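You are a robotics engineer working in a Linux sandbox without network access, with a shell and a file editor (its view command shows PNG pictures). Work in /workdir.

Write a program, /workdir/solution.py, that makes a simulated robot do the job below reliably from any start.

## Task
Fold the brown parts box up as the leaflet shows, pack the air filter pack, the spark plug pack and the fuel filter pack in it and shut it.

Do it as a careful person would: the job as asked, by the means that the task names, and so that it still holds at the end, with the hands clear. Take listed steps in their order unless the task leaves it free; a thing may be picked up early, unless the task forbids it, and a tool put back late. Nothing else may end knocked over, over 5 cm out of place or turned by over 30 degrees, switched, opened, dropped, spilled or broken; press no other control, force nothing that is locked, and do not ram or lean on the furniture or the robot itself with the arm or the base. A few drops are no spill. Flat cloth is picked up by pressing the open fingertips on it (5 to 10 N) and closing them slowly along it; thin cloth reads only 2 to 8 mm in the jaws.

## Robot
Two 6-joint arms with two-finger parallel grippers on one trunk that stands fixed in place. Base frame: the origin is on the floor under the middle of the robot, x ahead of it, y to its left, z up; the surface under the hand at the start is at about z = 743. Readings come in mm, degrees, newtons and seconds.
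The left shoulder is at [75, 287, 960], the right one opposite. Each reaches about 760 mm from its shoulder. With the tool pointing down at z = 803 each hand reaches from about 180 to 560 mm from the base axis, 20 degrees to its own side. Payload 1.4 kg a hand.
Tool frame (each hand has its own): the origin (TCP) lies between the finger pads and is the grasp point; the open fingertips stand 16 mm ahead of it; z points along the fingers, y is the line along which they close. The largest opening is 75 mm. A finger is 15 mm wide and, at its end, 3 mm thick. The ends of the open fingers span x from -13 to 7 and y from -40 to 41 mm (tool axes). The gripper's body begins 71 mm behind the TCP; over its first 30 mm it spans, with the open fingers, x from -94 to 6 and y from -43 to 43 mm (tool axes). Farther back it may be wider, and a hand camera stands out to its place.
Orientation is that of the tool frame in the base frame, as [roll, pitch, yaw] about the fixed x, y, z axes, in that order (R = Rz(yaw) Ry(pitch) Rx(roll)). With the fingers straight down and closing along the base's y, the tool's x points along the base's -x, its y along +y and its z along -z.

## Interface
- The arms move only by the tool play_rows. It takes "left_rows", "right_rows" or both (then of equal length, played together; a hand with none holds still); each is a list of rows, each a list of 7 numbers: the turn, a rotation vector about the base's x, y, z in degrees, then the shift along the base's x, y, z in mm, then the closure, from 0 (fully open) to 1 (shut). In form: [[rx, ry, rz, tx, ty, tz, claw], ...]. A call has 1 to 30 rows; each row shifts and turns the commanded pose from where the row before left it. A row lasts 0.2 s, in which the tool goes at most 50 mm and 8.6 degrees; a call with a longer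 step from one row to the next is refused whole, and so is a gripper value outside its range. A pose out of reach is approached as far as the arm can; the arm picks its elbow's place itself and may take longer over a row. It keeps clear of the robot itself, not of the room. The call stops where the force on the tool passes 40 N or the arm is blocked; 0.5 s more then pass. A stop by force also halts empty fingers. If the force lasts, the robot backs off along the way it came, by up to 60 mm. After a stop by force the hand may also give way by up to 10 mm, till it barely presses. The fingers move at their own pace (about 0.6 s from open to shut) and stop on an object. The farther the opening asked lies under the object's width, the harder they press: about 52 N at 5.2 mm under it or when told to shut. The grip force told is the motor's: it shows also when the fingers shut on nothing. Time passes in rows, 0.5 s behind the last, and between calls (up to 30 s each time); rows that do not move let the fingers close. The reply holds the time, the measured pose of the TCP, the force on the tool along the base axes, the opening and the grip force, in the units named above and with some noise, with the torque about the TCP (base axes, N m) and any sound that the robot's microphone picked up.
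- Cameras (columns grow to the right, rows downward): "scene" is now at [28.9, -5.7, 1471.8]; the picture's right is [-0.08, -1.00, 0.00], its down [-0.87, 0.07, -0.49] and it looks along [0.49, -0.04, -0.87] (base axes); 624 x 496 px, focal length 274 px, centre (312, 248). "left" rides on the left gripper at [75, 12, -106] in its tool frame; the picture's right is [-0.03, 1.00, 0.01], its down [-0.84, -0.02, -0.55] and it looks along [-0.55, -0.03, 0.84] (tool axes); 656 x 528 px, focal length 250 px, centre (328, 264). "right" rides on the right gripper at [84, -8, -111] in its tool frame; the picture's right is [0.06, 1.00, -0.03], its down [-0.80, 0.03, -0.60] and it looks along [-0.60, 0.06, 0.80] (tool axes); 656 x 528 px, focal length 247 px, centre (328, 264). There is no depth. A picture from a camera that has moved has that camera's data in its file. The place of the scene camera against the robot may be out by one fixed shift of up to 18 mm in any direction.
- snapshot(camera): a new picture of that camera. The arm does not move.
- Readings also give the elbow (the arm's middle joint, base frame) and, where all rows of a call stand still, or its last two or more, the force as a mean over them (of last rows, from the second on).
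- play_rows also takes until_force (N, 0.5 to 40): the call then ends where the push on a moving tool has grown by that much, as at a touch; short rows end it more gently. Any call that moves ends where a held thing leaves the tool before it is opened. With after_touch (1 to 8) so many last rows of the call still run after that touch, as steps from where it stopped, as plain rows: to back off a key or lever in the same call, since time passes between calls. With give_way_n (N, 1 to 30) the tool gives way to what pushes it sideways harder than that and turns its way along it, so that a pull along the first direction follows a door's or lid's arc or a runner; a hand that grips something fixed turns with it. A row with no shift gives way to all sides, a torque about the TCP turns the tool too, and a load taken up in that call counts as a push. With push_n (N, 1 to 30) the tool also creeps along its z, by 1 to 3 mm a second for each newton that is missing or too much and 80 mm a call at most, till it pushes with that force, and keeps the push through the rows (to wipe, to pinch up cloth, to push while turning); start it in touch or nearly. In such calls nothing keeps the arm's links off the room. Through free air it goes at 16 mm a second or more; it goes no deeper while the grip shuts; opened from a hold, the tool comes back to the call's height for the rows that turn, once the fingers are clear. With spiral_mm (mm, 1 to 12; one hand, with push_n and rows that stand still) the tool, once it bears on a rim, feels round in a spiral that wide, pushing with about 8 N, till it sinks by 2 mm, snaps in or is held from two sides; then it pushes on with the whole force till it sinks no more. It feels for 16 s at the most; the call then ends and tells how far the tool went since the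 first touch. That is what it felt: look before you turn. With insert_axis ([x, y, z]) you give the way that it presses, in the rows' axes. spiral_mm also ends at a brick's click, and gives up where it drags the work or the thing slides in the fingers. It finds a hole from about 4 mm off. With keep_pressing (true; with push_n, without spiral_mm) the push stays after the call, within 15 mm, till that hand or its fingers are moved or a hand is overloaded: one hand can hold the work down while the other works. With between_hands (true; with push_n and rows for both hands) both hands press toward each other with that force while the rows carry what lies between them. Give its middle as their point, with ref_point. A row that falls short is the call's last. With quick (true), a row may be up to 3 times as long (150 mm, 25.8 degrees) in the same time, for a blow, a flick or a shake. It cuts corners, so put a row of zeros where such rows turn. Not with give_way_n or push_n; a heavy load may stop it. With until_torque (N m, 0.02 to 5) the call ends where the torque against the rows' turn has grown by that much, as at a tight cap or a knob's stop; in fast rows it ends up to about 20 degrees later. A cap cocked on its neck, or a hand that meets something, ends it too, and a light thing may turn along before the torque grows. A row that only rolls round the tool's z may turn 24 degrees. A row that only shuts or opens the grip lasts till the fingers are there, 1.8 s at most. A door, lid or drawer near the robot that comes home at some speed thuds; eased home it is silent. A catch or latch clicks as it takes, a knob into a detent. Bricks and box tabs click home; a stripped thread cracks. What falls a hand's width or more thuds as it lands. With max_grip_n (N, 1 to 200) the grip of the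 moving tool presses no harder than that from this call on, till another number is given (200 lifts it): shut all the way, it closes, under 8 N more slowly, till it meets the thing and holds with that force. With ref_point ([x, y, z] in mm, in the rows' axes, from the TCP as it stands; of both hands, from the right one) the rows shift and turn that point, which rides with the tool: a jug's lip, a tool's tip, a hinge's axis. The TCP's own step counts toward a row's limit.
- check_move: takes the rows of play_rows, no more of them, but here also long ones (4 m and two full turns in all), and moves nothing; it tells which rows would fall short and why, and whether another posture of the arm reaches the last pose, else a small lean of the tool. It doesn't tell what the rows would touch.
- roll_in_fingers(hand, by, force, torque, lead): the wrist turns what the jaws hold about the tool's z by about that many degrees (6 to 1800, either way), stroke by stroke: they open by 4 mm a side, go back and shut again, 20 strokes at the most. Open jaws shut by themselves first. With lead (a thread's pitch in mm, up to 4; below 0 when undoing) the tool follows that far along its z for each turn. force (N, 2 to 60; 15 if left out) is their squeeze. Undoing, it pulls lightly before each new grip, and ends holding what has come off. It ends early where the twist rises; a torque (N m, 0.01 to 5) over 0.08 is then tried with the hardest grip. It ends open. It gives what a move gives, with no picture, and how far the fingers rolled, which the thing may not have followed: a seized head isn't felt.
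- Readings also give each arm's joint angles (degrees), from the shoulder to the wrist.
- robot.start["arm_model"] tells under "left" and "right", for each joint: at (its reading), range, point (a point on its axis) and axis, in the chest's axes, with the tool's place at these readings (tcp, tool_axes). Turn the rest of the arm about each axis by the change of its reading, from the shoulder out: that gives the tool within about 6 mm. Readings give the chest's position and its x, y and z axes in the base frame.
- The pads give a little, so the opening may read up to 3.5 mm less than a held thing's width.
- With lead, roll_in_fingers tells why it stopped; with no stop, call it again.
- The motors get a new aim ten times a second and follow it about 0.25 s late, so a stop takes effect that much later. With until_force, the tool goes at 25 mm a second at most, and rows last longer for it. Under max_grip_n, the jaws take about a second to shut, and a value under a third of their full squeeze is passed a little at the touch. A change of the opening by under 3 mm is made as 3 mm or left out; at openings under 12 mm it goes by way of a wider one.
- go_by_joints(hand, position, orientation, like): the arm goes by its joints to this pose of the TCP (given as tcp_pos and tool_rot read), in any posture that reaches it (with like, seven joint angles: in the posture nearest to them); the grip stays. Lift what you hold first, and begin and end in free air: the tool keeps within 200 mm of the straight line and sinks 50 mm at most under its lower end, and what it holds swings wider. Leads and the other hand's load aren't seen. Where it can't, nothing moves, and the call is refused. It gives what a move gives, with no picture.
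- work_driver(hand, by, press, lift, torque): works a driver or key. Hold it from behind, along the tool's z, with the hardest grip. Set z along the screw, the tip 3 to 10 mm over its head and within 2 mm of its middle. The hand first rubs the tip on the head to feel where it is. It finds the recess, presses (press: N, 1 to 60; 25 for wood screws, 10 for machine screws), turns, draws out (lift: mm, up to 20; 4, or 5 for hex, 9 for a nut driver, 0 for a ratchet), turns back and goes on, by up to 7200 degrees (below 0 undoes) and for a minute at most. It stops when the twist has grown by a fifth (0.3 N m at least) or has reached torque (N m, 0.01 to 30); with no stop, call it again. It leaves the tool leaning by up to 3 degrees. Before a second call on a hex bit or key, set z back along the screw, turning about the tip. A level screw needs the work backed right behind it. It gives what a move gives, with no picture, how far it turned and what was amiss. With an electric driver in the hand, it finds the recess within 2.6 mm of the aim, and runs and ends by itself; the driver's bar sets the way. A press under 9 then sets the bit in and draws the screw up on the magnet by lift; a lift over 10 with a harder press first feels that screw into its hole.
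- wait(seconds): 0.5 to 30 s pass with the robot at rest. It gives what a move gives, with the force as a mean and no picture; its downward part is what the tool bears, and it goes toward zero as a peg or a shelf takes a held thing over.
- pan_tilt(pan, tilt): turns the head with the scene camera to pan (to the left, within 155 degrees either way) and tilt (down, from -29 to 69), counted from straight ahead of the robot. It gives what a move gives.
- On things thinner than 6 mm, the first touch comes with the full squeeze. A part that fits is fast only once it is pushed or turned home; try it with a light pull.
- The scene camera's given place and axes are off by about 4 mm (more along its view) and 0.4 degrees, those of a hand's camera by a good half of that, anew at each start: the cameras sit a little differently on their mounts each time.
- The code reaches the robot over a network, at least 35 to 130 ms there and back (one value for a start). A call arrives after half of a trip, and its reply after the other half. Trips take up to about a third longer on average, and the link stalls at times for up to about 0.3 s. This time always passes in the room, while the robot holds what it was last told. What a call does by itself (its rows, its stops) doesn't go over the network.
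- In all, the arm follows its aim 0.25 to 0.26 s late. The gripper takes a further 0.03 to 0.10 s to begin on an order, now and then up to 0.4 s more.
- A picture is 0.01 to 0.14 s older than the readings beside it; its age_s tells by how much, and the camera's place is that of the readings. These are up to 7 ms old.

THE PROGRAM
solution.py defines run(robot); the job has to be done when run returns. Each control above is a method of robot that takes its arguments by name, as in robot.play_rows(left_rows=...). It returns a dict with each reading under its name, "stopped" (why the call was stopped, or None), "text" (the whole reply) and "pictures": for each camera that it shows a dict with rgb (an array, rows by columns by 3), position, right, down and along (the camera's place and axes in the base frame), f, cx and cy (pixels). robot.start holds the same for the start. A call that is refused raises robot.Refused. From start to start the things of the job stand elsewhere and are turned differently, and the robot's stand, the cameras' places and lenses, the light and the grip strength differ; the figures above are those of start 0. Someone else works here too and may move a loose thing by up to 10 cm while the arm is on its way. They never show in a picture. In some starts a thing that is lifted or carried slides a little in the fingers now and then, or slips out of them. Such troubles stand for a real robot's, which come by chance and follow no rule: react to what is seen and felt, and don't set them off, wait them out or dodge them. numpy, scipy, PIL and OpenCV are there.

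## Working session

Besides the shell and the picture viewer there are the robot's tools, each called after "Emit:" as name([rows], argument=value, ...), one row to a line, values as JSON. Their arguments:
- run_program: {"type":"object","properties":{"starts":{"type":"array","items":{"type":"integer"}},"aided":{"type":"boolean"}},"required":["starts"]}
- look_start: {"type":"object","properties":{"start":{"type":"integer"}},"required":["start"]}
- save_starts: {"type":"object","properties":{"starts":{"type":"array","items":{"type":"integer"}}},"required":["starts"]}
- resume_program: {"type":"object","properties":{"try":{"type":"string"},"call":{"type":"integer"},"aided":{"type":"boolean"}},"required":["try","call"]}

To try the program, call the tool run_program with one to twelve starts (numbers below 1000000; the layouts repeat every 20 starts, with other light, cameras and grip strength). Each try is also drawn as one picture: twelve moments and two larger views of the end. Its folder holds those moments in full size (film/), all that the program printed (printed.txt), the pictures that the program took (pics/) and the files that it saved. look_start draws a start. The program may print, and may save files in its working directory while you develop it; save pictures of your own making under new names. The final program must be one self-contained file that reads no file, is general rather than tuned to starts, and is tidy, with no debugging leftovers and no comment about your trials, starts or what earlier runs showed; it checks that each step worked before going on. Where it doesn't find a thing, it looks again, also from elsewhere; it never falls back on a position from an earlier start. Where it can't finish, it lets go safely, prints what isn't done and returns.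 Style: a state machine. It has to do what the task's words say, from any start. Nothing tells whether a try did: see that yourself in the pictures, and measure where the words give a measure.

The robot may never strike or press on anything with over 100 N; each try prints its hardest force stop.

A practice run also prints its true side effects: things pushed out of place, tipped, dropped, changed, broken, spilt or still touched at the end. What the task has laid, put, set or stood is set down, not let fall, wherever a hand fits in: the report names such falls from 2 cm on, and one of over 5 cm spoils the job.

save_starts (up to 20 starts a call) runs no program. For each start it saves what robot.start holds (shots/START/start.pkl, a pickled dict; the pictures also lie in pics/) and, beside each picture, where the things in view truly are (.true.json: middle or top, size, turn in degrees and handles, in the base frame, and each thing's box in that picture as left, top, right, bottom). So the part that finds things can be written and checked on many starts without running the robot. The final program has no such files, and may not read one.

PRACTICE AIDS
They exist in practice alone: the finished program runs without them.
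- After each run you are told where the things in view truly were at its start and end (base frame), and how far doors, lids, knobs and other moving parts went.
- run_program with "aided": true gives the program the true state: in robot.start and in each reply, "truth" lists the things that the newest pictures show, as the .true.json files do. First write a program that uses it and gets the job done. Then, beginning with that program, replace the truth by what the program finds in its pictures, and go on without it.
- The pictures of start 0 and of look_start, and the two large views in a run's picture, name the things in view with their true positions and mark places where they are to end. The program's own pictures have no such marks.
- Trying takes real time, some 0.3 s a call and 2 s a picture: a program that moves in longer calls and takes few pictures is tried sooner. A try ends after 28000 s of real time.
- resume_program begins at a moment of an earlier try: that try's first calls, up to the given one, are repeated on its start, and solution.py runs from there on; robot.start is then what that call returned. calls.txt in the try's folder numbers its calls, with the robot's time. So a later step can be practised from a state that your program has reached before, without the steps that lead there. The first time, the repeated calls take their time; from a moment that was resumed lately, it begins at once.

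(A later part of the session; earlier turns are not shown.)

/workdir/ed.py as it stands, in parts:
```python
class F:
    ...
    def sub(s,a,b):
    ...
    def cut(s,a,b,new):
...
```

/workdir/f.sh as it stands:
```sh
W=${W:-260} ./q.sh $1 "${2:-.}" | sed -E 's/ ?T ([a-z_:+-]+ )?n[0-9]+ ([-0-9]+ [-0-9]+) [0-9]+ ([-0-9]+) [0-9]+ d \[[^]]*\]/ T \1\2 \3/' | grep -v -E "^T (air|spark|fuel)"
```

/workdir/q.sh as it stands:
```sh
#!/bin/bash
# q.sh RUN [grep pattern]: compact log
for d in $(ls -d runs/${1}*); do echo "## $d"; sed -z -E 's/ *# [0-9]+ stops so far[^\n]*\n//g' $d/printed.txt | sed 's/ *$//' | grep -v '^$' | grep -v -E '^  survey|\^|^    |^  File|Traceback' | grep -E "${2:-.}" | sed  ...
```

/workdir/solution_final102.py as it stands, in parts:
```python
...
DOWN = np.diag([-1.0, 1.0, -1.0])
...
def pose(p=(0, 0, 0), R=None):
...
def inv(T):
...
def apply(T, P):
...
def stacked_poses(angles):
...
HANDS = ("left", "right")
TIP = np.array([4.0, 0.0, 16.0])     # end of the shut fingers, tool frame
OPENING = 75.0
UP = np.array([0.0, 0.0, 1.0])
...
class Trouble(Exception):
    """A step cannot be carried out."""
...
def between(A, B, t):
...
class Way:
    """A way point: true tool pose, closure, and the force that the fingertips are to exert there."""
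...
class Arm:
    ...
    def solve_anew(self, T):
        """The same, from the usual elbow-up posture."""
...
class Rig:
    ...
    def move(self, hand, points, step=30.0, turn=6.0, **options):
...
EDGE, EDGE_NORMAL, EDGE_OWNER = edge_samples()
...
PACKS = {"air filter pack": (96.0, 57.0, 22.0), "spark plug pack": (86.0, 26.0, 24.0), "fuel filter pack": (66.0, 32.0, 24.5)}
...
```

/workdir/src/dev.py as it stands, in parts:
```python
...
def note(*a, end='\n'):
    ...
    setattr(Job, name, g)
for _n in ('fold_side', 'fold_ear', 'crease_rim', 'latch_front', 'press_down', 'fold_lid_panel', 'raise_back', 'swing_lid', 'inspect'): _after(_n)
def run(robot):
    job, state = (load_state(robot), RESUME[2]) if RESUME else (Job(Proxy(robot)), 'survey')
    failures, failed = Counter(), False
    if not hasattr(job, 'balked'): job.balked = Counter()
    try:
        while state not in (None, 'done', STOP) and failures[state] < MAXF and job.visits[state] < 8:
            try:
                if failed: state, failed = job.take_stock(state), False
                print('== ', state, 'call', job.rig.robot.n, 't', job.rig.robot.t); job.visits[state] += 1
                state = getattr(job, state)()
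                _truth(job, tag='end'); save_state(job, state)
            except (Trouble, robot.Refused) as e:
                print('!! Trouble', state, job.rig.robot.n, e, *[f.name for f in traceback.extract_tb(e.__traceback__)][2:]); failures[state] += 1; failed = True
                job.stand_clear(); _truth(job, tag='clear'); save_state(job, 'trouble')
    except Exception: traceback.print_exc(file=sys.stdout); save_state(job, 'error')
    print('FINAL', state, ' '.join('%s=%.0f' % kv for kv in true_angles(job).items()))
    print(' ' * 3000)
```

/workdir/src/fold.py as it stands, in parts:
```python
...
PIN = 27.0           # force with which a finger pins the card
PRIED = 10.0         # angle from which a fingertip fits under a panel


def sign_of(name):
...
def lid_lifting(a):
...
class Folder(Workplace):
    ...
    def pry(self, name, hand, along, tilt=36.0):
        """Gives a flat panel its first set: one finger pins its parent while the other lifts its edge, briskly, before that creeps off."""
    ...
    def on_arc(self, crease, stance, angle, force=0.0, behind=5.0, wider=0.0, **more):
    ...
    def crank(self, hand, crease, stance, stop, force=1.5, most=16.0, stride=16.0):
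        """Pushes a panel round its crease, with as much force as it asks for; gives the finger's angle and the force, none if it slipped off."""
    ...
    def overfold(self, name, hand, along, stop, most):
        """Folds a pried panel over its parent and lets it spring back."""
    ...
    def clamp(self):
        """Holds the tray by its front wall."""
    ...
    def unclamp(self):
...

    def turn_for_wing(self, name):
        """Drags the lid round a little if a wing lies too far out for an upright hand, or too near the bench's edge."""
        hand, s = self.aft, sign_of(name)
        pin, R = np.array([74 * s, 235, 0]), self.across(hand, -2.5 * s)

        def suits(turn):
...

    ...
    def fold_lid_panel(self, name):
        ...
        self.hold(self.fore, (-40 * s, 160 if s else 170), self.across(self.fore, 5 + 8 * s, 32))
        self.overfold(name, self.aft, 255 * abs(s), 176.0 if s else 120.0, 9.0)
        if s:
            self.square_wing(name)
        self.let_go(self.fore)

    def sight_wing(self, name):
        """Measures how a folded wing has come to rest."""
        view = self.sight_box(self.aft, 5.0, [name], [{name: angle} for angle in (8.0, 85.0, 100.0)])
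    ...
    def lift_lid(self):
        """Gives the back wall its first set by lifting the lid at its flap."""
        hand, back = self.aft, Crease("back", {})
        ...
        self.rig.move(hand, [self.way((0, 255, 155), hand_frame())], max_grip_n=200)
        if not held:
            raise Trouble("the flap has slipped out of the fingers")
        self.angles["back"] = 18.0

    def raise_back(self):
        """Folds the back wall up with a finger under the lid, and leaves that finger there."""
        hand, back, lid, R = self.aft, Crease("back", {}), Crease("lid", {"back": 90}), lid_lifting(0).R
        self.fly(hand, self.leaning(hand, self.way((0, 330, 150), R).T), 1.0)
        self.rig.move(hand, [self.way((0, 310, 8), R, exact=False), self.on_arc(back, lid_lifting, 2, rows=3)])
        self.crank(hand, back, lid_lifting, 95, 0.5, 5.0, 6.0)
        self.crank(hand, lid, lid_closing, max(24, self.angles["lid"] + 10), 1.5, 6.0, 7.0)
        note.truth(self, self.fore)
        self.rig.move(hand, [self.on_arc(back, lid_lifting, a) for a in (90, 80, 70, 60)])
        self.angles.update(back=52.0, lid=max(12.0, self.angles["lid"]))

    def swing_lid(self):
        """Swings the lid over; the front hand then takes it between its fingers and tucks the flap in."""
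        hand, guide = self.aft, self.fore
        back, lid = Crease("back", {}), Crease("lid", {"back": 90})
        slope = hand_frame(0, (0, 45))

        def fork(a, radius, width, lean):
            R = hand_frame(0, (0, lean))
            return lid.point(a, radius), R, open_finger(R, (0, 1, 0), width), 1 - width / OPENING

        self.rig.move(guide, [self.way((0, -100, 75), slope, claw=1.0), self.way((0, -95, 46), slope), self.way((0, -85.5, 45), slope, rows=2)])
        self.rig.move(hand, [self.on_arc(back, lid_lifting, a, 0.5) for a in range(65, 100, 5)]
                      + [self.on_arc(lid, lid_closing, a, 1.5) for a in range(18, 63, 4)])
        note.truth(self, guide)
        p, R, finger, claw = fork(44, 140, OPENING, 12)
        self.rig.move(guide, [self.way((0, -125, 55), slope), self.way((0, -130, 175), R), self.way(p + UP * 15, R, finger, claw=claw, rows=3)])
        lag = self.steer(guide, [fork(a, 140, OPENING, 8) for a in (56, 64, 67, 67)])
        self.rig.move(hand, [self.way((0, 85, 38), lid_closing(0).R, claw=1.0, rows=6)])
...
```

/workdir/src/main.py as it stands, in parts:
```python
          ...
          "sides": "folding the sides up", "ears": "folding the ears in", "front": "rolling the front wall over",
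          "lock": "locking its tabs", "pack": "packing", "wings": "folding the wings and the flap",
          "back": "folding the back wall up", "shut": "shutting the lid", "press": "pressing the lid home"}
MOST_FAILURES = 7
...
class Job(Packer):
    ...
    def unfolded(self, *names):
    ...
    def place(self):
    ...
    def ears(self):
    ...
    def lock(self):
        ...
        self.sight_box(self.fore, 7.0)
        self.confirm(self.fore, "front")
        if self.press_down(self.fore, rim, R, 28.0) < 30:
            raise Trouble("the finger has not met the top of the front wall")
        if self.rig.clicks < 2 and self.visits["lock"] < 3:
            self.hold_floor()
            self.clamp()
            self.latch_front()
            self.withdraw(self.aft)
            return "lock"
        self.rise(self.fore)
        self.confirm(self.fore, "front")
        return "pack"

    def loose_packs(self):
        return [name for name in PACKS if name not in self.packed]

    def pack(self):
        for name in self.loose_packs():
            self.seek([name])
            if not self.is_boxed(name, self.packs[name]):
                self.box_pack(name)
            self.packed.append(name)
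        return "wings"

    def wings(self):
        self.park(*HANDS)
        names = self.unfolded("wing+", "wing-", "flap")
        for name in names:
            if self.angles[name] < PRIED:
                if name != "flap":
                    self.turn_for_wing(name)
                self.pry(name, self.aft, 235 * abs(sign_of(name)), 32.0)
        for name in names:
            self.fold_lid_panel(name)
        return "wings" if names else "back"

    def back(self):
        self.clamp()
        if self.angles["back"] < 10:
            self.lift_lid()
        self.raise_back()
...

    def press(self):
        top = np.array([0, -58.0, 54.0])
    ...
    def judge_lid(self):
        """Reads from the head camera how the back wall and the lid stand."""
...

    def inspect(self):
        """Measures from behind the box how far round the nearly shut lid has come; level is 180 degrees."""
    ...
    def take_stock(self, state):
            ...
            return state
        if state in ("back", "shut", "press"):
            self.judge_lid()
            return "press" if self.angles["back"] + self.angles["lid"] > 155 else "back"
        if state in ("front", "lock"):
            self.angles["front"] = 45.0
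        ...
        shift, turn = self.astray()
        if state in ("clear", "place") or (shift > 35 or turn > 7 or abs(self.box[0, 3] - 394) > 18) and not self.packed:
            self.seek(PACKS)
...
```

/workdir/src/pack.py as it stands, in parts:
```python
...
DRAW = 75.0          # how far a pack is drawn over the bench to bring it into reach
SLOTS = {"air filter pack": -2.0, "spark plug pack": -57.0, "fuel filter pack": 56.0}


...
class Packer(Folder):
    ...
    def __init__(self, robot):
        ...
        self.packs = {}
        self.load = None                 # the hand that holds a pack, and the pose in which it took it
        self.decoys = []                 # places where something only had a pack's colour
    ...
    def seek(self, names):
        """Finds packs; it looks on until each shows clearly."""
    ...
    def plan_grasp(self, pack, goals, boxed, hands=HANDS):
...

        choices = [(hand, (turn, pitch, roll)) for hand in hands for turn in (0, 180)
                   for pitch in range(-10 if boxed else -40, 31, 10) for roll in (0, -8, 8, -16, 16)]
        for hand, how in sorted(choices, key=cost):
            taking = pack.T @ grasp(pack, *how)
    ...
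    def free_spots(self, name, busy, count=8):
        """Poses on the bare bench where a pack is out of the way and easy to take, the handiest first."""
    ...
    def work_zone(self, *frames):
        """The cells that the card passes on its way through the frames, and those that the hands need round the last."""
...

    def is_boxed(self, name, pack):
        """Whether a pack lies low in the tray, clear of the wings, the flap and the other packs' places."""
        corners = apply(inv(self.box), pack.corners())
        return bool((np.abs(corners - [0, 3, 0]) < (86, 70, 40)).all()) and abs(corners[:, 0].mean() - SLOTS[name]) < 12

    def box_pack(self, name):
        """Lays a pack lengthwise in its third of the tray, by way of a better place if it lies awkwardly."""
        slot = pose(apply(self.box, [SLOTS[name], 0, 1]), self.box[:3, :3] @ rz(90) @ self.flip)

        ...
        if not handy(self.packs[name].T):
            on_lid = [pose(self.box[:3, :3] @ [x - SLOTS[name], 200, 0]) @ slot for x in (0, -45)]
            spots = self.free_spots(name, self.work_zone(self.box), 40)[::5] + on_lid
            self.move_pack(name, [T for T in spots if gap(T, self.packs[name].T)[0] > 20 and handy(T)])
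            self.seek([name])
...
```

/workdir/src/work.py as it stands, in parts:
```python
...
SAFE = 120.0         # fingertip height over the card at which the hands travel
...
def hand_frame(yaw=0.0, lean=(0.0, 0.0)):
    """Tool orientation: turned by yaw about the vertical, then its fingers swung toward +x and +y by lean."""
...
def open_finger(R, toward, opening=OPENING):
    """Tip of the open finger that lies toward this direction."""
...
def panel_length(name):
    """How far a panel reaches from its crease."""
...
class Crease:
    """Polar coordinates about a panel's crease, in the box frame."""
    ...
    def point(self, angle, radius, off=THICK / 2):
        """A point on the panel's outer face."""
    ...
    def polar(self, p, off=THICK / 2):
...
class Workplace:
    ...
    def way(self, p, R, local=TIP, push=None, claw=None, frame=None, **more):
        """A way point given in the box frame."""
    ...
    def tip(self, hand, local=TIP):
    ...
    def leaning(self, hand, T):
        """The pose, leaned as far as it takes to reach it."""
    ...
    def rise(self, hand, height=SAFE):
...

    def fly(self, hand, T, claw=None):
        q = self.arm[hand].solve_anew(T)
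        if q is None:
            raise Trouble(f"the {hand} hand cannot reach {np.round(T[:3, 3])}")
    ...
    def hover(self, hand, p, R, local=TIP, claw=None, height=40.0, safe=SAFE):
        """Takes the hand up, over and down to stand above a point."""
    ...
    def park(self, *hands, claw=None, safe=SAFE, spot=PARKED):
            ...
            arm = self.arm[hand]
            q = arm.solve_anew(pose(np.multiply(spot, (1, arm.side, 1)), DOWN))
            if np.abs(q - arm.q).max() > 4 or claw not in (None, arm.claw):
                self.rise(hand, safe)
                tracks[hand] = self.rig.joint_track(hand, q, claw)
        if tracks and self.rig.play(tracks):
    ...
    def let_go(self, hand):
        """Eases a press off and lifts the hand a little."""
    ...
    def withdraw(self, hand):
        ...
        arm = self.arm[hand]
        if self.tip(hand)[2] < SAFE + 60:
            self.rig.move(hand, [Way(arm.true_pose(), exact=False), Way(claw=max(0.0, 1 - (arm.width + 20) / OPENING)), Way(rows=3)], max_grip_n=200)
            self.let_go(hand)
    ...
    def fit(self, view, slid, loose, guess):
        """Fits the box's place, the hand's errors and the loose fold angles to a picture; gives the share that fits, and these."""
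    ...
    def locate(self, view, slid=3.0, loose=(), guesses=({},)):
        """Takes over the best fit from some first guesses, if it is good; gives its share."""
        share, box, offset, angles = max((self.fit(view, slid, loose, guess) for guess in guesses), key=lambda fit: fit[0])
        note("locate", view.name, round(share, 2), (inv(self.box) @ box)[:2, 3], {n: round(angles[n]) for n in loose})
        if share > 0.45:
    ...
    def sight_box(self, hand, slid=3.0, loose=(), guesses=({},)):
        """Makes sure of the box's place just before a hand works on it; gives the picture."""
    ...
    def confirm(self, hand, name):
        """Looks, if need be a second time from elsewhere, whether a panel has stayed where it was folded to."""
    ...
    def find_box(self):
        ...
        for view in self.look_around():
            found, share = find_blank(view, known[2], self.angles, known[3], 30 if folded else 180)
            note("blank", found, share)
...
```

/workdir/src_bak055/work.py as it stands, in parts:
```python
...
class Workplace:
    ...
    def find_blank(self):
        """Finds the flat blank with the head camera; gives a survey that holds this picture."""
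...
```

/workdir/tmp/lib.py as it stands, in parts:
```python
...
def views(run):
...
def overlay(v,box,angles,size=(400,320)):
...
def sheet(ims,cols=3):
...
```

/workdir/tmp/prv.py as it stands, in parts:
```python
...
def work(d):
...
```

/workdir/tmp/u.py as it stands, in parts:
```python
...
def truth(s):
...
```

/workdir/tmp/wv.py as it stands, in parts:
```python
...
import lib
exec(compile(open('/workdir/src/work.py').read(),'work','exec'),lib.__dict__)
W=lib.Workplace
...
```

```bash
cd /workdir && cat ed.py && python3 - <<'EOF'
from ed import F
w=F('src/work.py')
w.sub('''    def fly(self, hand, T, claw=None):
        q = self.arm[hand].solve_anew(T)
''','''    def card_top(self):
        return place(stacked_poses(self.angles), EDGE_OWNER, EDGE)[:, 2].max()

    def headroom(self, hand, T):
        """The height at which the fingertips pass over the raised lid on their way to T; none if it isn't in between."""
        ends = self.tip(hand)[1], apply(inv(self.box) @ T, TIP)[1]
        return self.card_top() + 45 if self.card_top() > SAFE and min(ends) < 200 < max(ends) else 0.0

    def fly(self, hand, T, claw=None):
        height = self.headroom(hand, T)
        if height:
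            self.rise(hand, height)
            self.swing(hand, self.leaning(hand, pose(UP * max(0.0, self.box[2, 3] + height - apply(T, TIP)[2])) @ T), claw)
        self.swing(hand, T, claw)

    def swing(self, hand, T, claw):
        q = self.arm[hand].solve_anew(T)
''')
w.sub('''            q = arm.solve_anew(pose(np.multiply(spot, (1, arm.side, 1)), DOWN))
            if np.abs(q - arm.q).max() > 4 or claw not in (None, arm.claw):
                self.rise(hand, safe)
''','''            T = pose(np.multiply(spot, (1, arm.side, 1)), DOWN)
            q = arm.solve_anew(T)
            if np.abs(q - arm.q).max() > 4 or claw not in (None, arm.claw):
                self.rise(hand, max(safe, self.headroom(hand, T)))
''')
w.sub('''        if self.tip(hand)[2] < SAFE + 60:
''','''        if self.tip(hand)[2] < max(SAFE + 60, self.card_top()):
''')
w.sub('''        share, box, offset, angles = max((self.fit(view, slid, loose, guess) for guess in guesses), key=lambda fit: fit[0])
''','''        loose = sorted({*loose, *["back", "lid"] * (0 < self.angles["back"] < 70)})
        share, box, offset, angles = max((self.fit(view, slid, loose, guess) for guess in guesses), key=lambda fit: fit[0])
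''')
f=F('src/fold.py')
f.sub('''PRIED = 10.0         # angle from which a fingertip fits under a panel
''','''PRIED = 10.0         # angle from which a fingertip fits under a panel
LAID = 5.0           # angle at which the back wall rests after it has been laid down again
''')
f.sub('''    def turn_for_wing(self, name):
''','''    def fold_back(self):
        """Scoops the flap into the jaws and swings the lid by it, till the back wall stands against the ears."""
        hand, back, flap = self.aft, Crease("back", {}), Crease("flap", {})
        R = hand_frame(0, (0, -36))
        scoop, edge = open_finger(R, flap.out, 50), flap.point(0, panel_length("flap") * np.cos(np.radians(self.angles["flap"])))

        def carried(a, lean):
            R, width = hand_frame(0, (0, lean)), np.interp(a, (78, 100), (0, 36))
            return self.way(back.point(a, 206.5, 0), R, open_finger(R, flap.out, width) + (0, 0, 9), claw=1 - width / OPENING)

        self.hover(hand, edge + flap.out * 14, R, scoop, 1 - 50 / OPENING)
        self.sight_box(hand)
        self.rig.move(hand, [self.way(edge + flap.out * 14 + UP * 6, R, scoop), self.way(edge + flap.out * 8, R, scoop, rows=2),
                             self.way(edge - flap.out * 10, R, scoop, -flap.out * 1.5, rows=3)])
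        self.rig.move(hand, [self.way(flap.point(54, 20, 0), R, claw=0.85, rows=5), self.way(flap.point(54, 8, 0), R, rows=5)], max_grip_n=30)
        self.rig.move(hand, [Way(claw=1.0), Way(rows=5)])
        note("flap", self.arm[hand].width, self.tip(hand))
        self.angles["back"] = 90.0
        self.rig.move(hand, [carried(a, np.interp(a, (56, 72), (-36, -24))) for a in range(4, 77, 4)])
        note("flap", self.arm[hand].width)
        note.truth(self, self.fore)
        if self.arm[hand].width < 1:
            self.angles["flap"] = 6.0
            raise Trouble("the flap is not between the fingers")
        self.rig.move(hand, [carried(a, -24) for a in range(78, 105, 2)])
        note("up", np.array(back.polar(self.tip(hand, open_finger(R, flap.out, 36)))))
        note.truth(self, self.fore, hand)
        self.rig.move(hand, [carried(a, np.interp(a, (40, 72), (0, -24))) for a in range(100, 39, -3)])
        note.truth(self, self.fore, hand)
        self.rig.move(hand, [Way(claw=0.4), Way(rows=4), self.way(back.point(40, 206.5) + UP * 85, hand_frame(), step=15, exact=False)], max_grip_n=200)
        self.angles.update(back=40.0, flap=23.0)

    def lay_lid(self):
        """Lays the raised lid back on the bench, where its edges can be folded."""
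        hand, back, R = self.aft, Crease("back", {}), hand_frame(0, (8, 0))
        arc = [self.way(back.point(a, 185, -2), R, step=15, exact=False) for a in range(60, -1, -10)]
        self.clamp()
        self.hover(hand, back.point(65, 185), R, claw=1.0)
        self.rig.move(hand, arc + [self.way(back.point(0, 185, -2), R, push=-UP * 5, rows=3)])
        note.truth(self, "scene", hand)
        self.let_go(hand)
        self.unclamp()
        self.angles.update(back=LAID, lid=0.0)

    def turn_for_wing(self, name):
''')
f.sub('''        self.overfold(name, self.aft, 255 * abs(s), 176.0 if s else 120.0, 9.0)
''','''        self.angles.update(back=0.1, lid=0.0)
        self.overfold(name, self.aft, 255 * abs(s), 176.0 if s else 120.0, 9.0)
''')
f.sub('''        self.let_go(self.fore)

    def sight_wing''','''        self.let_go(self.fore)
        self.angles["back"] = LAID

    def sight_wing''')
f.sub('''        """Gives the back wall its first set by lifting the lid at its flap."""''','''        """Lifts the lid at its folded flap, far enough that a finger fits under it afterward."""''')
f.sub('''        if not held:
            raise Trouble("the flap has slipped out of the fingers")
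        self.angles["back"] = 18.0
''','''        self.angles["back"] = 18.0
        if not held:
            raise Trouble("the flap has slipped out of the fingers")
''')
f.cut('''    def raise_back(self):''','''    def swing_lid(self):''','''    def raise_back(self):
        """Holds the tray and stands the back wall up with a finger under the lid."""
        hand, back, R = self.aft, Crease("back", {}), lid_lifting(0).R
        self.clamp()
        if self.angles["back"] < 14:
            self.lift_lid()
        self.fly(hand, self.leaning(hand, self.way((0, 330, 150), R).T), 1.0)
        self.rig.move(hand, [self.way((0, 310, 8), R, exact=False), self.on_arc(back, lid_lifting, 2, rows=3)])
        self.crank(hand, back, lid_lifting, 95, 0.5, 5.0, 6.0)
        note.truth(self, self.fore)

    def leave_lid(self):
        """Lets the raised lid spring back to where it stays, and lets go of the tray."""
        back = Crease("back", {})
        self.rig.move(self.aft, [self.on_arc(back, lid_lifting, a) for a in range(90, 19, -5)] + [self.way((0, 340, 90), lid_lifting(0).R)])
        self.unclamp()
        self.angles["back"] = 40.0

    def bend_lid(self):
        """Gives the lid's own crease a first set, leaves the finger under the lid and lets go of the tray."""
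        hand, back = self.aft, Crease("back", {})
        self.crank(hand, Crease("lid", {"back": 90}), lid_closing, max(24, self.angles["lid"] + 10), 1.5, 6.0, 7.0)
        note.truth(self, self.fore)
        self.rig.move(hand, [self.on_arc(back, lid_lifting, a) for a in (90, 80, 70, 60)])
        self.unclamp()
        self.angles.update(back=52.0, lid=max(12.0, self.angles["lid"]))

''')
p=F('src/pack.py')
p.sub('''SLOTS = {"air filter pack": -2.0, "spark plug pack": -57.0, "fuel filter pack": 56.0}
''','''FINGER_ROOM = 13.5   # between two packs in the tray
''')
p.sub('''        self.load = None                 # the hand''','''        self.slots = {}                  # where across the tray each pack is to lie
        self.load = None                 # the hand''')
p.sub('''        choices = [(hand, (turn, pitch, roll)) for hand in hands for turn in (0, 180)
                   for pitch in range(-10 if boxed else -40, 31, 10) for roll in (0, -8, 8, -16, 16)]
''','''        def pitches(hand):
            """In the tray a hand leans toward the lid no more than it must."""
            if not boxed or hand == self.fore:
                return range(0 if boxed else -40, 31, 10)
            return range(-10, 31 if apply(inv(self.box), goals[0][:3, 3])[0] > 30 else 21, 10)

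        choices = [(hand, (turn, pitch, roll)) for hand in hands for turn in (0, 180) for pitch in pitches(hand) for roll in (0, -8, 8, -16, 16)]
''')
p.sub('''    def is_boxed(self, name, pack):
''','''    def share_tray(self):
        """Gives each pack its place; those that come over the lid lie nearest to the robot, where that hand reaches best."""
        edge = sum(size[1] for size in PACKS.values()) / 2 + FINGER_ROOM
        for name in sorted(PACKS, key=lambda name: apply(inv(self.box), self.packs[name].T[:3, 3])[1]):
            self.slots[name] = edge - PACKS[name][1] / 2
            edge -= PACKS[name][1] + FINGER_ROOM

    def is_boxed(self, name, pack):
''')
p.sub('corners[:, 0].mean() - SLOTS[name]','corners[:, 0].mean() - self.slots[name]')
p.sub('''in its third of the tray''','''in its place in the tray''')
p.sub('''[SLOTS[name], 0, 1]''','''[self.slots[name], 0, 1]''')
p.sub('''            on_lid = [pose(self.box[:3, :3] @ [x - SLOTS[name], 200, 0]) @ slot for x in (0, -45)]
            spots = self.free_spots(name, self.work_zone(self.box), 40)[::5] + on_lid
''','''            spots = self.free_spots(name, self.work_zone(self.box), 40)[::3]
''')
m=F('src/main.py')
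m.sub('''          "lock": "locking its tabs", "pack": "packing", "wings": "folding the wings and the flap",
          "back": "folding the back wall up", "shut": "shutting the lid", "press": "pressing the lid home"}''','''          "lock": "locking its tabs", "back": "folding the back wall up", "wings": "folding the wings and the flap in",
          "lid": "standing the lid up", "pack": "packing", "shut": "shutting the lid", "press": "pressing the lid home"}''')
m.cut('''        self.confirm(self.fore, "front")
        return "pack"
''','''    def press(self):''','''        self.confirm(self.fore, "front")
        return "back"

    def ready_lid(self):
        """Sees to it that the lid lies on the bench with its three edges raised a little."""
        if self.angles["back"] + self.angles["lid"] > 18:
            self.lay_lid()
        self.park(*HANDS)
        for name in ("wing+", "wing-", "flap"):
            if self.angles[name] < PRIED:
                if name != "flap":
                    self.turn_for_wing(name)
                self.pry(name, self.aft, 235 * abs(sign_of(name)), 32.0)

    def back(self):
        self.ready_lid()
        self.clamp()
        self.fold_back()
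        self.unclamp()
        self.check_back()
        return "wings"

    def wings(self):
        self.ready_lid()
        names = self.unfolded("wing+", "wing-", "flap")
        for name in names:
            self.fold_lid_panel(name)
        return "wings" if names else "lid"

    def lid(self):
        self.raise_back()
        self.leave_lid()
        self.check_back()
        self.share_tray()
        return "pack"

    def loose_packs(self):
        return [name for name in self.slots or PACKS if name not in self.packed]

    def pack(self):
        name = self.loose_packs()[0]
        self.seek([name])
        if not self.is_boxed(name, self.packs[name]):
            self.box_pack(name)
        self.packed.append(name)
        self.judge_lid()
        return "pack" if self.loose_packs() else "shut"

    def shut(self):
        self.raise_back()
        self.bend_lid()
        self.confirm(self.fore, "back")
        self.swing_lid()
        self.judge_lid()
        return "press" if self.angles["back"] + self.angles["lid"] > 155 else "shut"

''')
m.sub('''    def inspect(self):''','''    def check_back(self):
        self.judge_lid()
        if self.angles["back"] < 20:
            raise Trouble("the back wall has not stayed up")

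    def inspect(self):''')
m.sub('''        if state in ("back", "shut", "press"):
            self.judge_lid()
            return "press" if self.angles["back"] + self.angles["lid"] > 155 else "back"
''','''        if self.slots or self.angles["back"] > 14:
            self.judge_lid()
            return state if self.loose_packs() else "press" if self.angles["back"] + self.angles["lid"] > 155 else "shut"
''')
m.sub('''(shift > 35 or turn > 7 or abs(self.box[0, 3] - 394) > 18) and not self.packed:''','''shift > 35 or turn > 7 or abs(self.box[0, 3] - 394) > 18:''')
F('src/dev.py').sub("'raise_back', 'swing_lid'","'judge_lid', 'lay_lid', 'bend_lid', 'swing_lid'")
EOF
sed -n '/def take_stock/,/^def run/p' src/main.py
```

```text
class F:
    def __init__(s,p): s.p='/workdir/'+p; s.s=open(s.p).read()
    def sub(s,a,b):
        assert a in s.s,a
        s.s=s.s.replace(a,b); open(s.p,'w').write(s.s); return s
    def cut(s,a,b,new):
        i=s.s.index(a); j=s.s.index(b,i) if b else len(s.s); s.s=s.s[:i]+new+s.s[j:]; open(s.p,'w').write(s.s); return s
    def take_stock(self, state):
        """Looks at how things stand after a failure; gives the state from which to go on."""
        if state == "survey":
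            return state
        if self.slots or self.angles["back"] > 14:
            self.judge_lid()
            return state if self.loose_packs() else "press" if self.angles["back"] + self.angles["lid"] > 155 else "shut"
        if state in ("front", "lock"):
            self.angles["front"] = 45.0
        view = self.find_box()
        if state in ("front", "lock"):
            self.angles.update(self.judge(view, {"front": range(0, 91, 15), "rim": (0, 50, 90)[self.angles["rim"] > 25:], "inner": (10, 50, 90)}))
            state = "front" if self.unfolded("front") else "lock"
        shift, turn = self.astray()
        if state in ("clear", "place") or shift > 35 or turn > 7 or abs(self.box[0, 3] - 394) > 18:
            self.seek(PACKS)
            self.visits["place"] = 0
            return "clear"
        return state


def run(robot):
```

```bash
cd /workdir && python3 - <<'EOF'
from ed import F
F('src/fold.py').sub('back=0.1, lid=0.0','back=0.0, lid=0.0')
F('src/work.py').sub('''(0 < self.angles["back"] < 70)''','''(0 != self.angles["back"] < 70)''').sub('''find_blank(view, known[2], self.angles, known[3]''','''find_blank(view, known[2], {**self.angles, "back": 0.0, "lid": 0.0}, known[3]''')
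F('src/main.py').sub('''        self.confirm(self.fore, "front")
        return "back"
''','''        self.confirm(self.fore, "front")
        return "wings" if self.visits["wings"] else "back"
''').sub('''            self.angles["front"] = 45.0
''','''            self.angles["front"] = 45.0
        if state in ("wings", "lid"):
            self.angles["back"] = LAID
''')
F('src/dev.py').sub('''    if not hasattr(job, 'balked'): job.balked = Counter()
''','''    if not hasattr(job, 'balked'): job.balked = Counter()
    if not hasattr(job, 'slots'): job.slots = {}
''')
EOF
python3 build.py from=097_start120:pack as=back maxf=2
```

```text
resume 097_start120 465
```

Emit:
resume_program(try="097_start120", call=465, aided=true)

```text
start 120: the program ran to its end; ended at 751 s after 78 calls; force stops 0; side effects: none; picture: runs/105_start120/film.png
truly, at the start (base frame, mm): brown parts box middle [376.0, -61.0, 744.0], turned 11.0 degrees; air filter pack middle [496.0, 367.0, 753.0], turned 2.0 degrees; brown parts box inside top [376.0, -60.0, 746.0], turned 11.0 degrees; spark plug pack middle [508.0, -373.0, 756.0], turned -12.0 degrees; fuel filter pack middle [581.0, -200.0, 754.0], turned -77.0 degrees; brown parts box back wall middle [356.0, 45.0, 744.0], turned to -0.0 degrees (shut 90.0, open 0.0); brown parts box lid middle [338.0, 147.0, 744.0], turned to 0.0 degrees (shut 90.0, open 0.0); brown parts box left lid wing middle [226.0, 129.0, 744.0], turned to 0.0 degrees (shut 90.0, open 0.0); brown parts box left back ear middle [236.0, 22.0, 744.0], turned to 0.0 degrees (shut 90.0, open 0.0); brown parts box lid flap middle [320.0, 243.0, 744.0], turned to 0.0 degrees (shut 90.0, open 0.0); brown parts box right lid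 wing middle [448.0, 170.0, 744.0], turned to 0.0 degrees (shut 90.0, open 0.0); brown parts box right back ear middle [477.0, 67.0, 744.0], turned to 0.0 degrees (shut 90.0, open 0.0); brown parts box left side middle [255.0, -84.0, 744.0], turned to 0.0 degrees (shut 90.0, open 0.0); brown parts box right side middle [497.0, -39.0, 744.0], turned to 0.0 degrees (shut 90.0, open 0.0); brown parts box front wall middle [396.0, -168.0, 744.0], turned to -0.0 degrees (shut 90.0, open 0.0); brown parts box left front ear middle [275.0, -189.0, 744.0], turned to -0.0 degrees (shut 90.0, open 0.0)
truly, at the end (base frame, mm): brown parts box middle [381.0, -79.0, 744.0], turned -3.0 degrees; air filter pack middle [496.0, 367.0, 753.0], turned 2.0 degrees; brown parts box inside top [381.0, -78.0, 746.0], turned -3.0 degrees; spark plug pack middle [508.0, -373.0, 756.0], turned -12.0 degrees; fuel filter pack middle [393.0, -366.0, 754.0], turned -180.0 degrees; brown parts box wall top middle [377.0, -158.0, 797.0], turned to 88.7 degrees (shut 90.0, open 0.0); brown parts box inner wall middle [377.0, -154.0, 771.0], turned to 90.6 degrees (shut 90.0, open 0.0); brown parts box front wall middle [377.0, -161.0, 771.0], turned to 89.5 degrees (shut 90.0, open 0.0); brown parts box right front ear middle [444.0, -161.0, 771.0], turned to 89.6 degrees (shut 90.0, open 0.0); brown parts box left front ear middle [309.0, -154.0, 771.0], turned to 89.6 degrees (shut 90.0, open 0.0); brown parts box right side middle [478.0, -84.0, 771.0], turned to 89.3 degrees (shut 90.0, open 0.0); brown parts box left side middle [284.0, -75.0, 771.0], turned to 89.3 degrees (shut 90.0, open 0.0); brown parts box right back ear middle [452.0, -2.0, 771.0], turned to 84.8 degrees (shut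 90.0, open 0.0); brown parts box left back ear middle [317.0, 3.0, 771.0], turned to 88.4 degrees (shut 90.0, open 0.0); brown parts box back wall middle [386.0, 24.0, 759.0], turned to 34.0 degrees (shut 90.0, open 0.0); brown parts box lid middle [390.0, 110.0, 816.0], turned to -0.3 degrees (shut 90.0, open 0.0)
truly, parts that move: brown parts box back wall turns from 90 (shut) to 0 (open) degrees: -0 at the start, -0.1 to 90.5 on the way, 34 at the end; brown parts box lid turns from 90 (shut) to 0 (open) degrees: 0 at the start, -0.3 to 14.3 on the way, -0.3 at the end; brown parts box left lid wing turns from 90 (shut) to 0 (open) degrees: 0 at the start, 0 to 56.1 on the way, 27.2 at the end; brown parts box left back ear turns from 90 (shut) to 0 (open) degrees: 0 at the start, 0 to 88.4 on the way, 88.4 at the end; brown parts box lid flap turns from 90 (shut) to 0 (open) degrees: 0 at the start, -9.2 to 53.2 on the way, 15.1 at the end; brown parts box right lid wing turns from 90 (shut) to 0 (open) degrees: 0 at the start, 0 to 53.3 on the way, 24.4 at the end; brown parts box right back ear turns from 90 (shut) to 0 (open) degrees: 0 at the start, 0 to 85.4 on the way, 84.8 at the end; brown parts box left side turns from 90 (shut) to 0 (open) degrees: 0 at the start, 0 to 89.3 on the way, 89.3 at the end
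```

```bash
cd /workdir && W=190 ./f.sh 105_start120
```

```text
## runs/105_start120
== back call 465 t 633.3
 turn wing+ 0
 locate left 0.84 [0.2 -0.4] {}
 pry 0 60.8 44.6 locate left 0.88 [0.9 -0 ] {'wing+': 7}
 saw 7 T 381 -76 -2 rim=90 inner=89 front=90 side+=89 side-=89 bear-=88 bear+=84 wing+=13
 pry 0 59.2 45.0 locate left 0.95 [-0.5 -1.1] {'wing+': 21}
 saw 21 T 380 -77 -2 wing+=24
 turn wing- 0
 locate left 0.75 [1.2 1.1] {}
 pry 0 63.9 46.2 locate left 0.79 [0.3 -0.4] {'wing-': 9}
 saw 9 T 380 -77 -2 wing-=16
 pry 0 62.3 45.0 locate left 0.89 [2 -1.1] {'wing-': 21}
 saw 21 T 381 -79 -3 wing-=27
 locate left 0.87 [-0.1 -0.2] {}
 pry 0 62.6 47.1 locate left 0.84 [-0.5 -2.7] {'flap': 18}
 saw 18 T 381 -82 -3 flap=17
 locate right 0.74 [-1 -2.2] {}
 wall 9.0
 locate left 0.75 [-0.9 1.5] {}
 flap 2.2 [0.8 297.7 11.2]
 flap 2.2
 T 381 -80 -3 lid=12 flap=-9 fear-=90 fear+=90
 up [101.3 214.9]
 T 381 -80 -3 back=90 lid=14 flap=3
 T 381 -80 -3 lid=4 flap=45
 locate scene 0.71 [-1 10.7] {'back': 32, 'lid': 6}
 T judge_lid 381 -79 -3 lid=-0 flap=15
 T end 381 -79 -3
== wings call 540 t 746.0
TypeError: can't multiply sequence by non-int of type 'numpy.bool'
FINAL wings rim=89 inner=91 front=90 side+=89 side-=89 bear-=88 bear+=85 back=34 lid=-0 flap=15 wing+=24 wing-=27 fear-=90 fear+=90
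```

```bash
cd /workdir && python3 - <<'EOF'
from ed import F
F('src/work.py').sub('''        loose = sorted({*loose, *["back", "lid"] * (0 != self.angles["back"] < 70)})
''','''        if 0 != self.angles["back"] < 70:
            loose = sorted({*loose, "back", "lid"})
''')
F('src/fold.py').sub('''carried(a, np.interp(a, (40, 72), (0, -24))) for a in range(100, 39, -3)''','''carried(a, np.interp(a, (40, 72), (0, -24))) for a in range(100, 33, -3)''').sub('back.point(40, 206.5) + UP * 85','back.point(34, 206.5) + UP * 85').sub('back=40.0, flap=23.0','back=35.0, flap=20.0').sub('''        self.angles["back"] = 40.0''','''        self.angles["back"] = 35.0''')
EOF
python3 build.py from=105_start120:wings maxf=2
```

```text
resume 105_start120 540
```

Emit:
resume_program(try="105_start120", call=540, aided=true)

```text
start 120: the program ran to its end; ended at 1211 s after 343 calls; force stops 0; side effects: none; picture: runs/106_start120/film.png
truly, at the start (base frame, mm): brown parts box middle [376.0, -61.0, 744.0], turned 11.0 degrees; air filter pack middle [496.0, 367.0, 753.0], turned 2.0 degrees; brown parts box inside top [376.0, -60.0, 746.0], turned 11.0 degrees; spark plug pack middle [508.0, -373.0, 756.0], turned -12.0 degrees; fuel filter pack middle [581.0, -200.0, 754.0], turned -77.0 degrees; brown parts box back wall middle [356.0, 45.0, 744.0], turned to -0.0 degrees (shut 90.0, open 0.0); brown parts box lid middle [338.0, 147.0, 744.0], turned to 0.0 degrees (shut 90.0, open 0.0); brown parts box left lid wing middle [226.0, 129.0, 744.0], turned to 0.0 degrees (shut 90.0, open 0.0); brown parts box left back ear middle [236.0, 22.0, 744.0], turned to 0.0 degrees (shut 90.0, open 0.0); brown parts box lid flap middle [320.0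, 243.0, 744.0], turned to 0.0 degrees (shut 90.0, open 0.0); brown parts box right lid wing middle [448.0, 170.0, 744.0], turned to 0.0 degrees (shut 90.0, open 0.0); brown parts box right back ear middle [477.0, 67.0, 744.0], turned to 0.0 degrees (shut 90.0, open 0.0); brown parts box left side middle [255.0, -84.0, 744.0], turned to 0.0 degrees (shut 90.0, open 0.0); brown parts box right side middle [497.0, -39.0, 744.0], turned to 0.0 degrees (shut 90.0, open 0.0); brown parts box front wall middle [396.0, -168.0, 744.0], turned to -0.0 degrees (shut 90.0, open 0.0); brown parts box left front ear middle [275.0, -189.0, 744.0], turned to -0.0 degrees (shut 90.0, open 0.0)
truly, at the end (base frame, mm): brown parts box wall top middle [378.0, -137.0, 798.0], turned to 84.6 degrees (shut 90.0, open 0.0); brown parts box front wall middle [378.0, -141.0, 771.0], turned to 89.5 degrees (shut 90.0, open 0.0); brown parts box inner wall middle [378.0, -134.0, 772.0], turned to 94.6 degrees (shut 90.0, open 0.0); brown parts box left side middle [285.0, -54.0, 771.0], turned to 89.7 degrees (shut 90.0, open 0.0); brown parts box left lid wing middle [291.0, -50.0, 773.0], turned to 92.1 degrees (shut 90.0, open 0.0); brown parts box lid middle [382.0, -52.0, 794.0], turned to 94.6 degrees (shut 90.0, open 0.0)
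truly, parts that move: brown parts box back wall turns from 90 (shut) to 0 (open) degrees: -0 at the start, -0.1 to 90.5 on the way, 87.9 at the end; brown parts box lid turns from 90 (shut) to 0 (open) degrees: 0 at the start, -2.3 to 94.6 on the way, 94.6 at the end; brown parts box left lid wing turns from 90 (shut) to 0 (open) degrees: 0 at the start, 0 to 172 on the way, 92.1 at the end; brown parts box left back ear turns from 90 (shut) to 0 (open) degrees: 0 at the start, 0 to 90.3 on the way, 89.8 at the end; brown parts box lid flap turns from 90 (shut) to 0 (open) degrees: 0 at the start, -9.2 to 117.9 on the way, 85.2 at the end; brown parts box right lid wing turns from 90 (shut) to 0 (open) degrees: 0 at the start, 0 to 172 on the way, 91.7 at the end; brown parts box right back ear turns from 90 (shut) to 0 (open) degrees: 0 at the start, 0 to 90 on the way, 89.4 at the end; brown parts box left side turns from 90 (shut) to 0 (open) degrees: 0 at the start, 0 to 89.7 on the way, 89.7 at the end
```

```bash
cd /workdir && W=170 ./q.sh 106_start120
```

```text
## runs/106_start120
== wings call 540 t 747.3
 locate right 0.56 [0.4 -0.6] {'back': 36, 'lid': 5}
 wall 9.0
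T n551 382 -70 744 -3 0 d [8 -5 0] flap=15 rim=89 wing-=27 front=90 inner=92 lid=-2 side-=89 wing+=24 side+=89 bear-=88 bear+=84 fear-=90
T air f [496.0, 367.0, 753.0] 2.0 0 [93.0, 55.0, 21.0]
T spark [508.0, -373.0, 756.0] -12.0 0 [91.0, 28.0, 26.0]
T fuel [393.0, -366.0, 754.0] -180.0 0 [66.0, 32.0, 23.0]
T lay_lid n554 382 -70 744 -2 0 d [8 -5 0] back=5
 hold right [-2.7 -6.6 -7.5] [-2.8 -1.9 27.6]
 locate left 0.83 [-2.2 4.7] {'wing+': 24}
 16/2/-2 25/2/-2 32/2/-2 41/3/-1 53/4/-1 66/4/-3 75/4/-4 85/5/-4 101/5/-3 117/5/-2 130/4/-1 145/4/0 158/4/0 174/4/-0 174/3/-1 174/4/-1
T n581 382 -69 751 -2 5 d [7 -1 -7] lid=0 wing+=172
 locate left 0.79 [4.4 0.5] {'wing+': 96}
 clearest 95.0
T n587 382 -69 751 -2 5 d [11 -1 -7] wing+=96
 locate left 0.85 [0.7 -1.5] {'wing+': 94}
 clearest 90.0
T n590 382 -69 751 -2 5 d [12 -2 -7]
 locate left 0.87 [1.4 0.8] {'wing+': 91}
 clearest 90.0
T n593 382 -69 751 -2 5 d [13 -2 -7] wing+=92
T fold_lid_panel:wing+ n596 382 -70 744 -2 0 d [13 -1 0]
 hold right [-1.2 -3.5 -4.2] [-3 -1.6 26.6]
 locate left 0.7 [1.4 -0.1] {'wing-': 25}
 38/2/-9 42/0/3 47/2/3 56/3/3 64/4/3 81/4/2 90/4/2 103/4/2 118/4/3 135/4/5 150/4/6 161/3/6 170/4/5 170/4/5 170/5/5 171/6/5 171/7/5 171/8/5 171/9/5
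T n625 382 -70 752 -2 6 d [14 -1 -8] wing-=172
 locate left 0.8 [-0.9 -2.1] {'wing-': 100}
 clearest 100.0
T n631 382 -70 752 -2 6 d [13 -3 -8] wing-=102
 locate left 0.83 [-0.2 0.5] {'wing-': 98}
 clearest 95.0
T n634 382 -70 752 -2 6 d [13 -2 -8] wing-=99
 locate left 0.8 [-0.4 0.5] {'wing-': 93}
 clearest 90.0
T n637 382 -70 752 -2 6 d [13 -2 -8] wing-=94
 locate left 0.8 [-1 -1.2] {'wing-': 91}
 clearest 90.0
T n640 382 -70 752 -2 6 d [12 -3 -8] wing-=92
T fold_lid_panel:wing- n643 382 -70 744 -2 0 d [12 -3 0]
 hold right [-2.5 -4.7 -4.6] [-0.6 -1 26 ]
 locate left 0.72 [-1.3 2.7] {'flap': 7}
 28/2/-3 33/1/0 40/2/1 47/3/1 62/4/2 74/3/1 88/4/2 103/3/2 117/3/1 121/3/1
T n663 382 -70 753 -2 6 d [11 -0 -9] flap=118
T fold_lid_panel:flap n667 382 -71 744 -2 0 d [11 1 0] flap=60
T end n668 382 -71 744 -2 0 d [11 1 0]
== wings call 668 t 920.1
T end n671 382 -71 744 -2 0 d [11 1 0]
== lid call 671 t 926.1
 locate right 0.5 [0 1.9] {'back': 4, 'lid': 0}
 locate right 0.59 [-0.1 1.8] {'back': 6, 'lid': -1}
 wall 9.0
 flap 12.1
 flap 2.5
T n680 383 -63 744 -3 0 d [10 -4 0] flap=49 lid=3 bear+=86 back=7
 8/0/2 13/0/2 17/0/3 22/0/3 27/0/3 31/0/2 35/0/2 40/0/2 44/0/1 48/0/1 53/0/0 58/0/0 62/0/0 67/0/-1 71/0/-1 76/0/1 80/0/2 84/0/2 89/0/2 93/0/1 97/0/1
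T n706 383 -63 744 -3 0 d [10 -4 0] flap=60 lid=10 back=90
 locate scene 0.85 [-1.6 9.4] {'back': 31, 'lid': 5}
T judge_lid n714 382 -62 744 -3 0 d [10 5 0] rim=86 lid=-0 back=33
T end n715 382 -62 744 -3 0 d [10 5 0]
== pack call 715 t 988.3
 seek spark [515.3 -378.9] [85.6 25.9 24 ] 1.0 2
 sight spark [511.3 -381.6] [4.9 0.9] [86.4 25.9 24 ] 0.4
 pick right (180, 0, 0)
 width 27.0 25.9400461106045
 lack 0.9 27.0
 sight spark [449.3 -58 ] [23.2 0.5] [87.8 26.1 24.1] 0.6
 locate scene 0.85 [-0.2 0.2] {'back': 32, 'lid': 4}
T judge_lid n739 382 -62 744 -3 0 d [10 5 0]
T spark [441.0, -57.0, 759.0] 86.0 0 [91.0, 28.0, 26.0]
T end n740 382 -62 744 -3 0 d [10 5 0]
== pack call 740 t 1023.7
 seek fuel [397.4 -367.6] [65.6 31.7 24.4] 2.1 7
 sight fuel [396.3 -373 ] [5.5 1.2] [63.7 31.6 24.3] 0.9
 pick right (180, 0, 0)
 width 31.0 31.585191397328533
 lack 2.2 31.0
 sight fuel [406.9 -53.8] [23.7 0.2] [64.6 31.9 24.4] 0.7
 locate scene 0.85 [-0 0] {'back': 32, 'lid': 3}
T judge_lid n764 382 -62 744 -3 0 d [10 5 0]
T fuel [399.0, -54.0, 757.0] -93.0 0 [66.0, 32.0, 23.0]
T end n765 382 -62 744 -3 0 d [10 5 0]
== pack call 765 t 1058.2
 seek air [512 364.1] [95.1 56.7 22 ] 0.8 6
 sight air [512.9 362.9] [1.5 0.1] [93.9 56.3 21.9] 0.6
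 pick left (180, 0, 0)
 width 53.9 56.34757403757938
 lack 3.1 53.9
 sight air [348.1 -57.3] [21.1 0.1] [95.1 57 22 ] 0.4
 locate scene 0.83 [-0.5 -0 ] {'back': 32, 'lid': 4}
T judge_lid n791 382 -62 744 -3 0 d [9 5 0]
T air f [335.0, -50.0, 756.0] -92.0 0 [93.0, 55.0, 21.0]
T end n792 382 -62 744 -3 0 d [9 5 0]
== shut call 792 t 1096.8
 locate right 0.59 [0.2 -1.4] {'back': 35, 'lid': 0}
 wall 9.0
 7/0/3 12/0/2 17/0/2 22/0/2 27/0/2 32/0/2 36/0/2 41/0/1 45/0/1 49/0/0 54/0/0 59/0/-0 63/0/-0 68/0/-1 72/0/-0 76/0/1 81/0/2 85/0/2 90/0/1 94/0/1
T n819 382 -54 744 -3 0 d [9 -4 0] inner=94 lid=6 back=90
T air f [335.0, -44.0, 756.0] -92.0 0 [93.0, 55.0, 21.0]
T spark [441.0, -51.0, 759.0] 86.0 0 [91.0, 28.0, 26.0]
T fuel [399.0, -49.0, 757.0] -93.0 0 [66.0, 32.0, 23.0]
 11/2/6 17/1/5 21/1/4 25/1/5
T n824 382 -54 744 -3 0 d [9 -4 0] lid=27
T bend_lid n827 382 -54 744 -3 0 d [9 -4 0] lid=10 back=53
 locate right 0.75 [-0.8 -0.1] {'back': 51, 'lid': 13}
 confirm back 17.0 -0.7
T n831 382 -56 744 -3 0 d [8 -2 0] lid=54 bear-=90 bear+=90 back=90
T spark [440.0, -54.0, 759.0] 86.0 0 [91.0, 28.0, 26.0]
 lag [-1 15 2.3]
T n844 382 -53 744 -3 0 d [8 -5 0] flap=108 lid=72 back=85
T air f [335.0, -41.0, 756.0] -93.0 0 [93.0, 55.0, 21.0]
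T spark [441.0, -50.0, 759.0] 86.0 0 [91.0, 28.0, 26.0]
 lag [2.1 8.8 -2.1]
T n849 382 -52 744 -3 0 d [8 -6 0] flap=104 lid=81
T fuel [399.0, -46.0, 757.0] -93.0 0 [66.0, 32.0, 23.0]
T n852 382 -59 744 -3 0 d [8 1 0] flap=93
T air f [335.0, -47.0, 756.0] -93.0 0 [93.0, 55.0, 21.0]
T spark [441.0, -55.0, 759.0] 86.0 0 [91.0, 28.0, 26.0]
T fuel [399.0, -53.0, 757.0] -93.0 0 [66.0, 32.0, 23.0]
T swing_lid n855 382 -59 744 -3 0 d [8 1 0]
 locate scene 0.76 [1.3 -1.6] {}
T judge_lid n861 382 -59 744 -3 0 d [10 -1 0]
T end n862 382 -59 744 -3 0 d [10 -1 0]
== press call 862 t 1178.8
 locate left 0.86 [2.4 2.4] {'lid': 82}
T inspect n868 382 -59 744 -3 0 d [12 1 0]
 locate right 0.58 [-0.6 4.7] {}
 press [3 -61.5 52.5]
T press_down:right n874 382 -59 744 -3 0 d [12 6 0] flap=85 lid=95 back=88
 locate left 0.86 [0.9 -13.8] {'lid': 90}
T inspect n882 382 -59 744 -3 0 d [12 -8 0]
T end n883 382 -59 744 -3 0 d [12 -8 0]
FINAL done flap=85 rim=85 wing-=92 front=90 inner=95 lid=95 side-=90 wing+=92 side+=90 bear-=90 bear+=89 back=88 fear-=90
```

```bash
cd /workdir; cp -r src src_bak106; cat > tmp/r4.py <<'EOF'
import sys; sys.path.insert(0,'/workdir/tmp')
from lib import *
run=sys.argv[1]; want=list(map(int,sys.argv[2:]))
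V=list(views(run)); ims=[]
print([(v.r['n'],v.name[0]) for v in V])
for i,v in enumerate(V):
    if v.r['n'] in want:
        nx=V[i+1].r
        ims.append(overlay(v,nx['box'],nx['angles'],(660,528)))
sheet(ims,2)
EOF
python3 tmp/r4.py 106_start120 713 795 790 675
```

```text
[(543, 'r'), (550, 's'), (551, 'l'), (554, 's'), (563, 'l'), (581, 'l'), (586, 'l'), (587, 'l'), (589, 'l'), (590, 'l'), (592, 'l'), (593, 'l'), (596, 's'), (604, 'l'), (625, 'l'), (630, 'l'), (631, 'l'), (633, 'l'), (634, 'l'), (636, 'l'), (637, 'l'), (639, 'l'), (640, 'l'), (643, 's'), (651, 'l'), (663, 'l'), (667, 's'), (668, 's'), (671, 's'), (674, 'r'), (680, 'r'), (706, 'r'), (713, 's'), (714, 's'), (715, 's'), (717, 's'), (720, 'r'), (734, 'r'), (738, 's'), (739, 's'), (740, 's'), (742, 's'), (745, 'r'), (759, 'r'), (763, 's'), (764, 's'), (765, 's'), (767, 's'), (770, 'l'), (786, 'l'), (790, 's'), (791, 's'), (792, 's'), (795, 'r'), (819, 'r'), (824, 'r'), (827, 's'), (828, 'r'), (831, 'r'), (844, 'r'), (849, 'r'), (852, 'r'), (855, 's'), (860, 's'), (861, 's'), (862, 's'), (866, 'l'), (868, 's'), (871, 'r'), (874, 's'), (880, 'l'), (882, 's'), (883, 's')]
```

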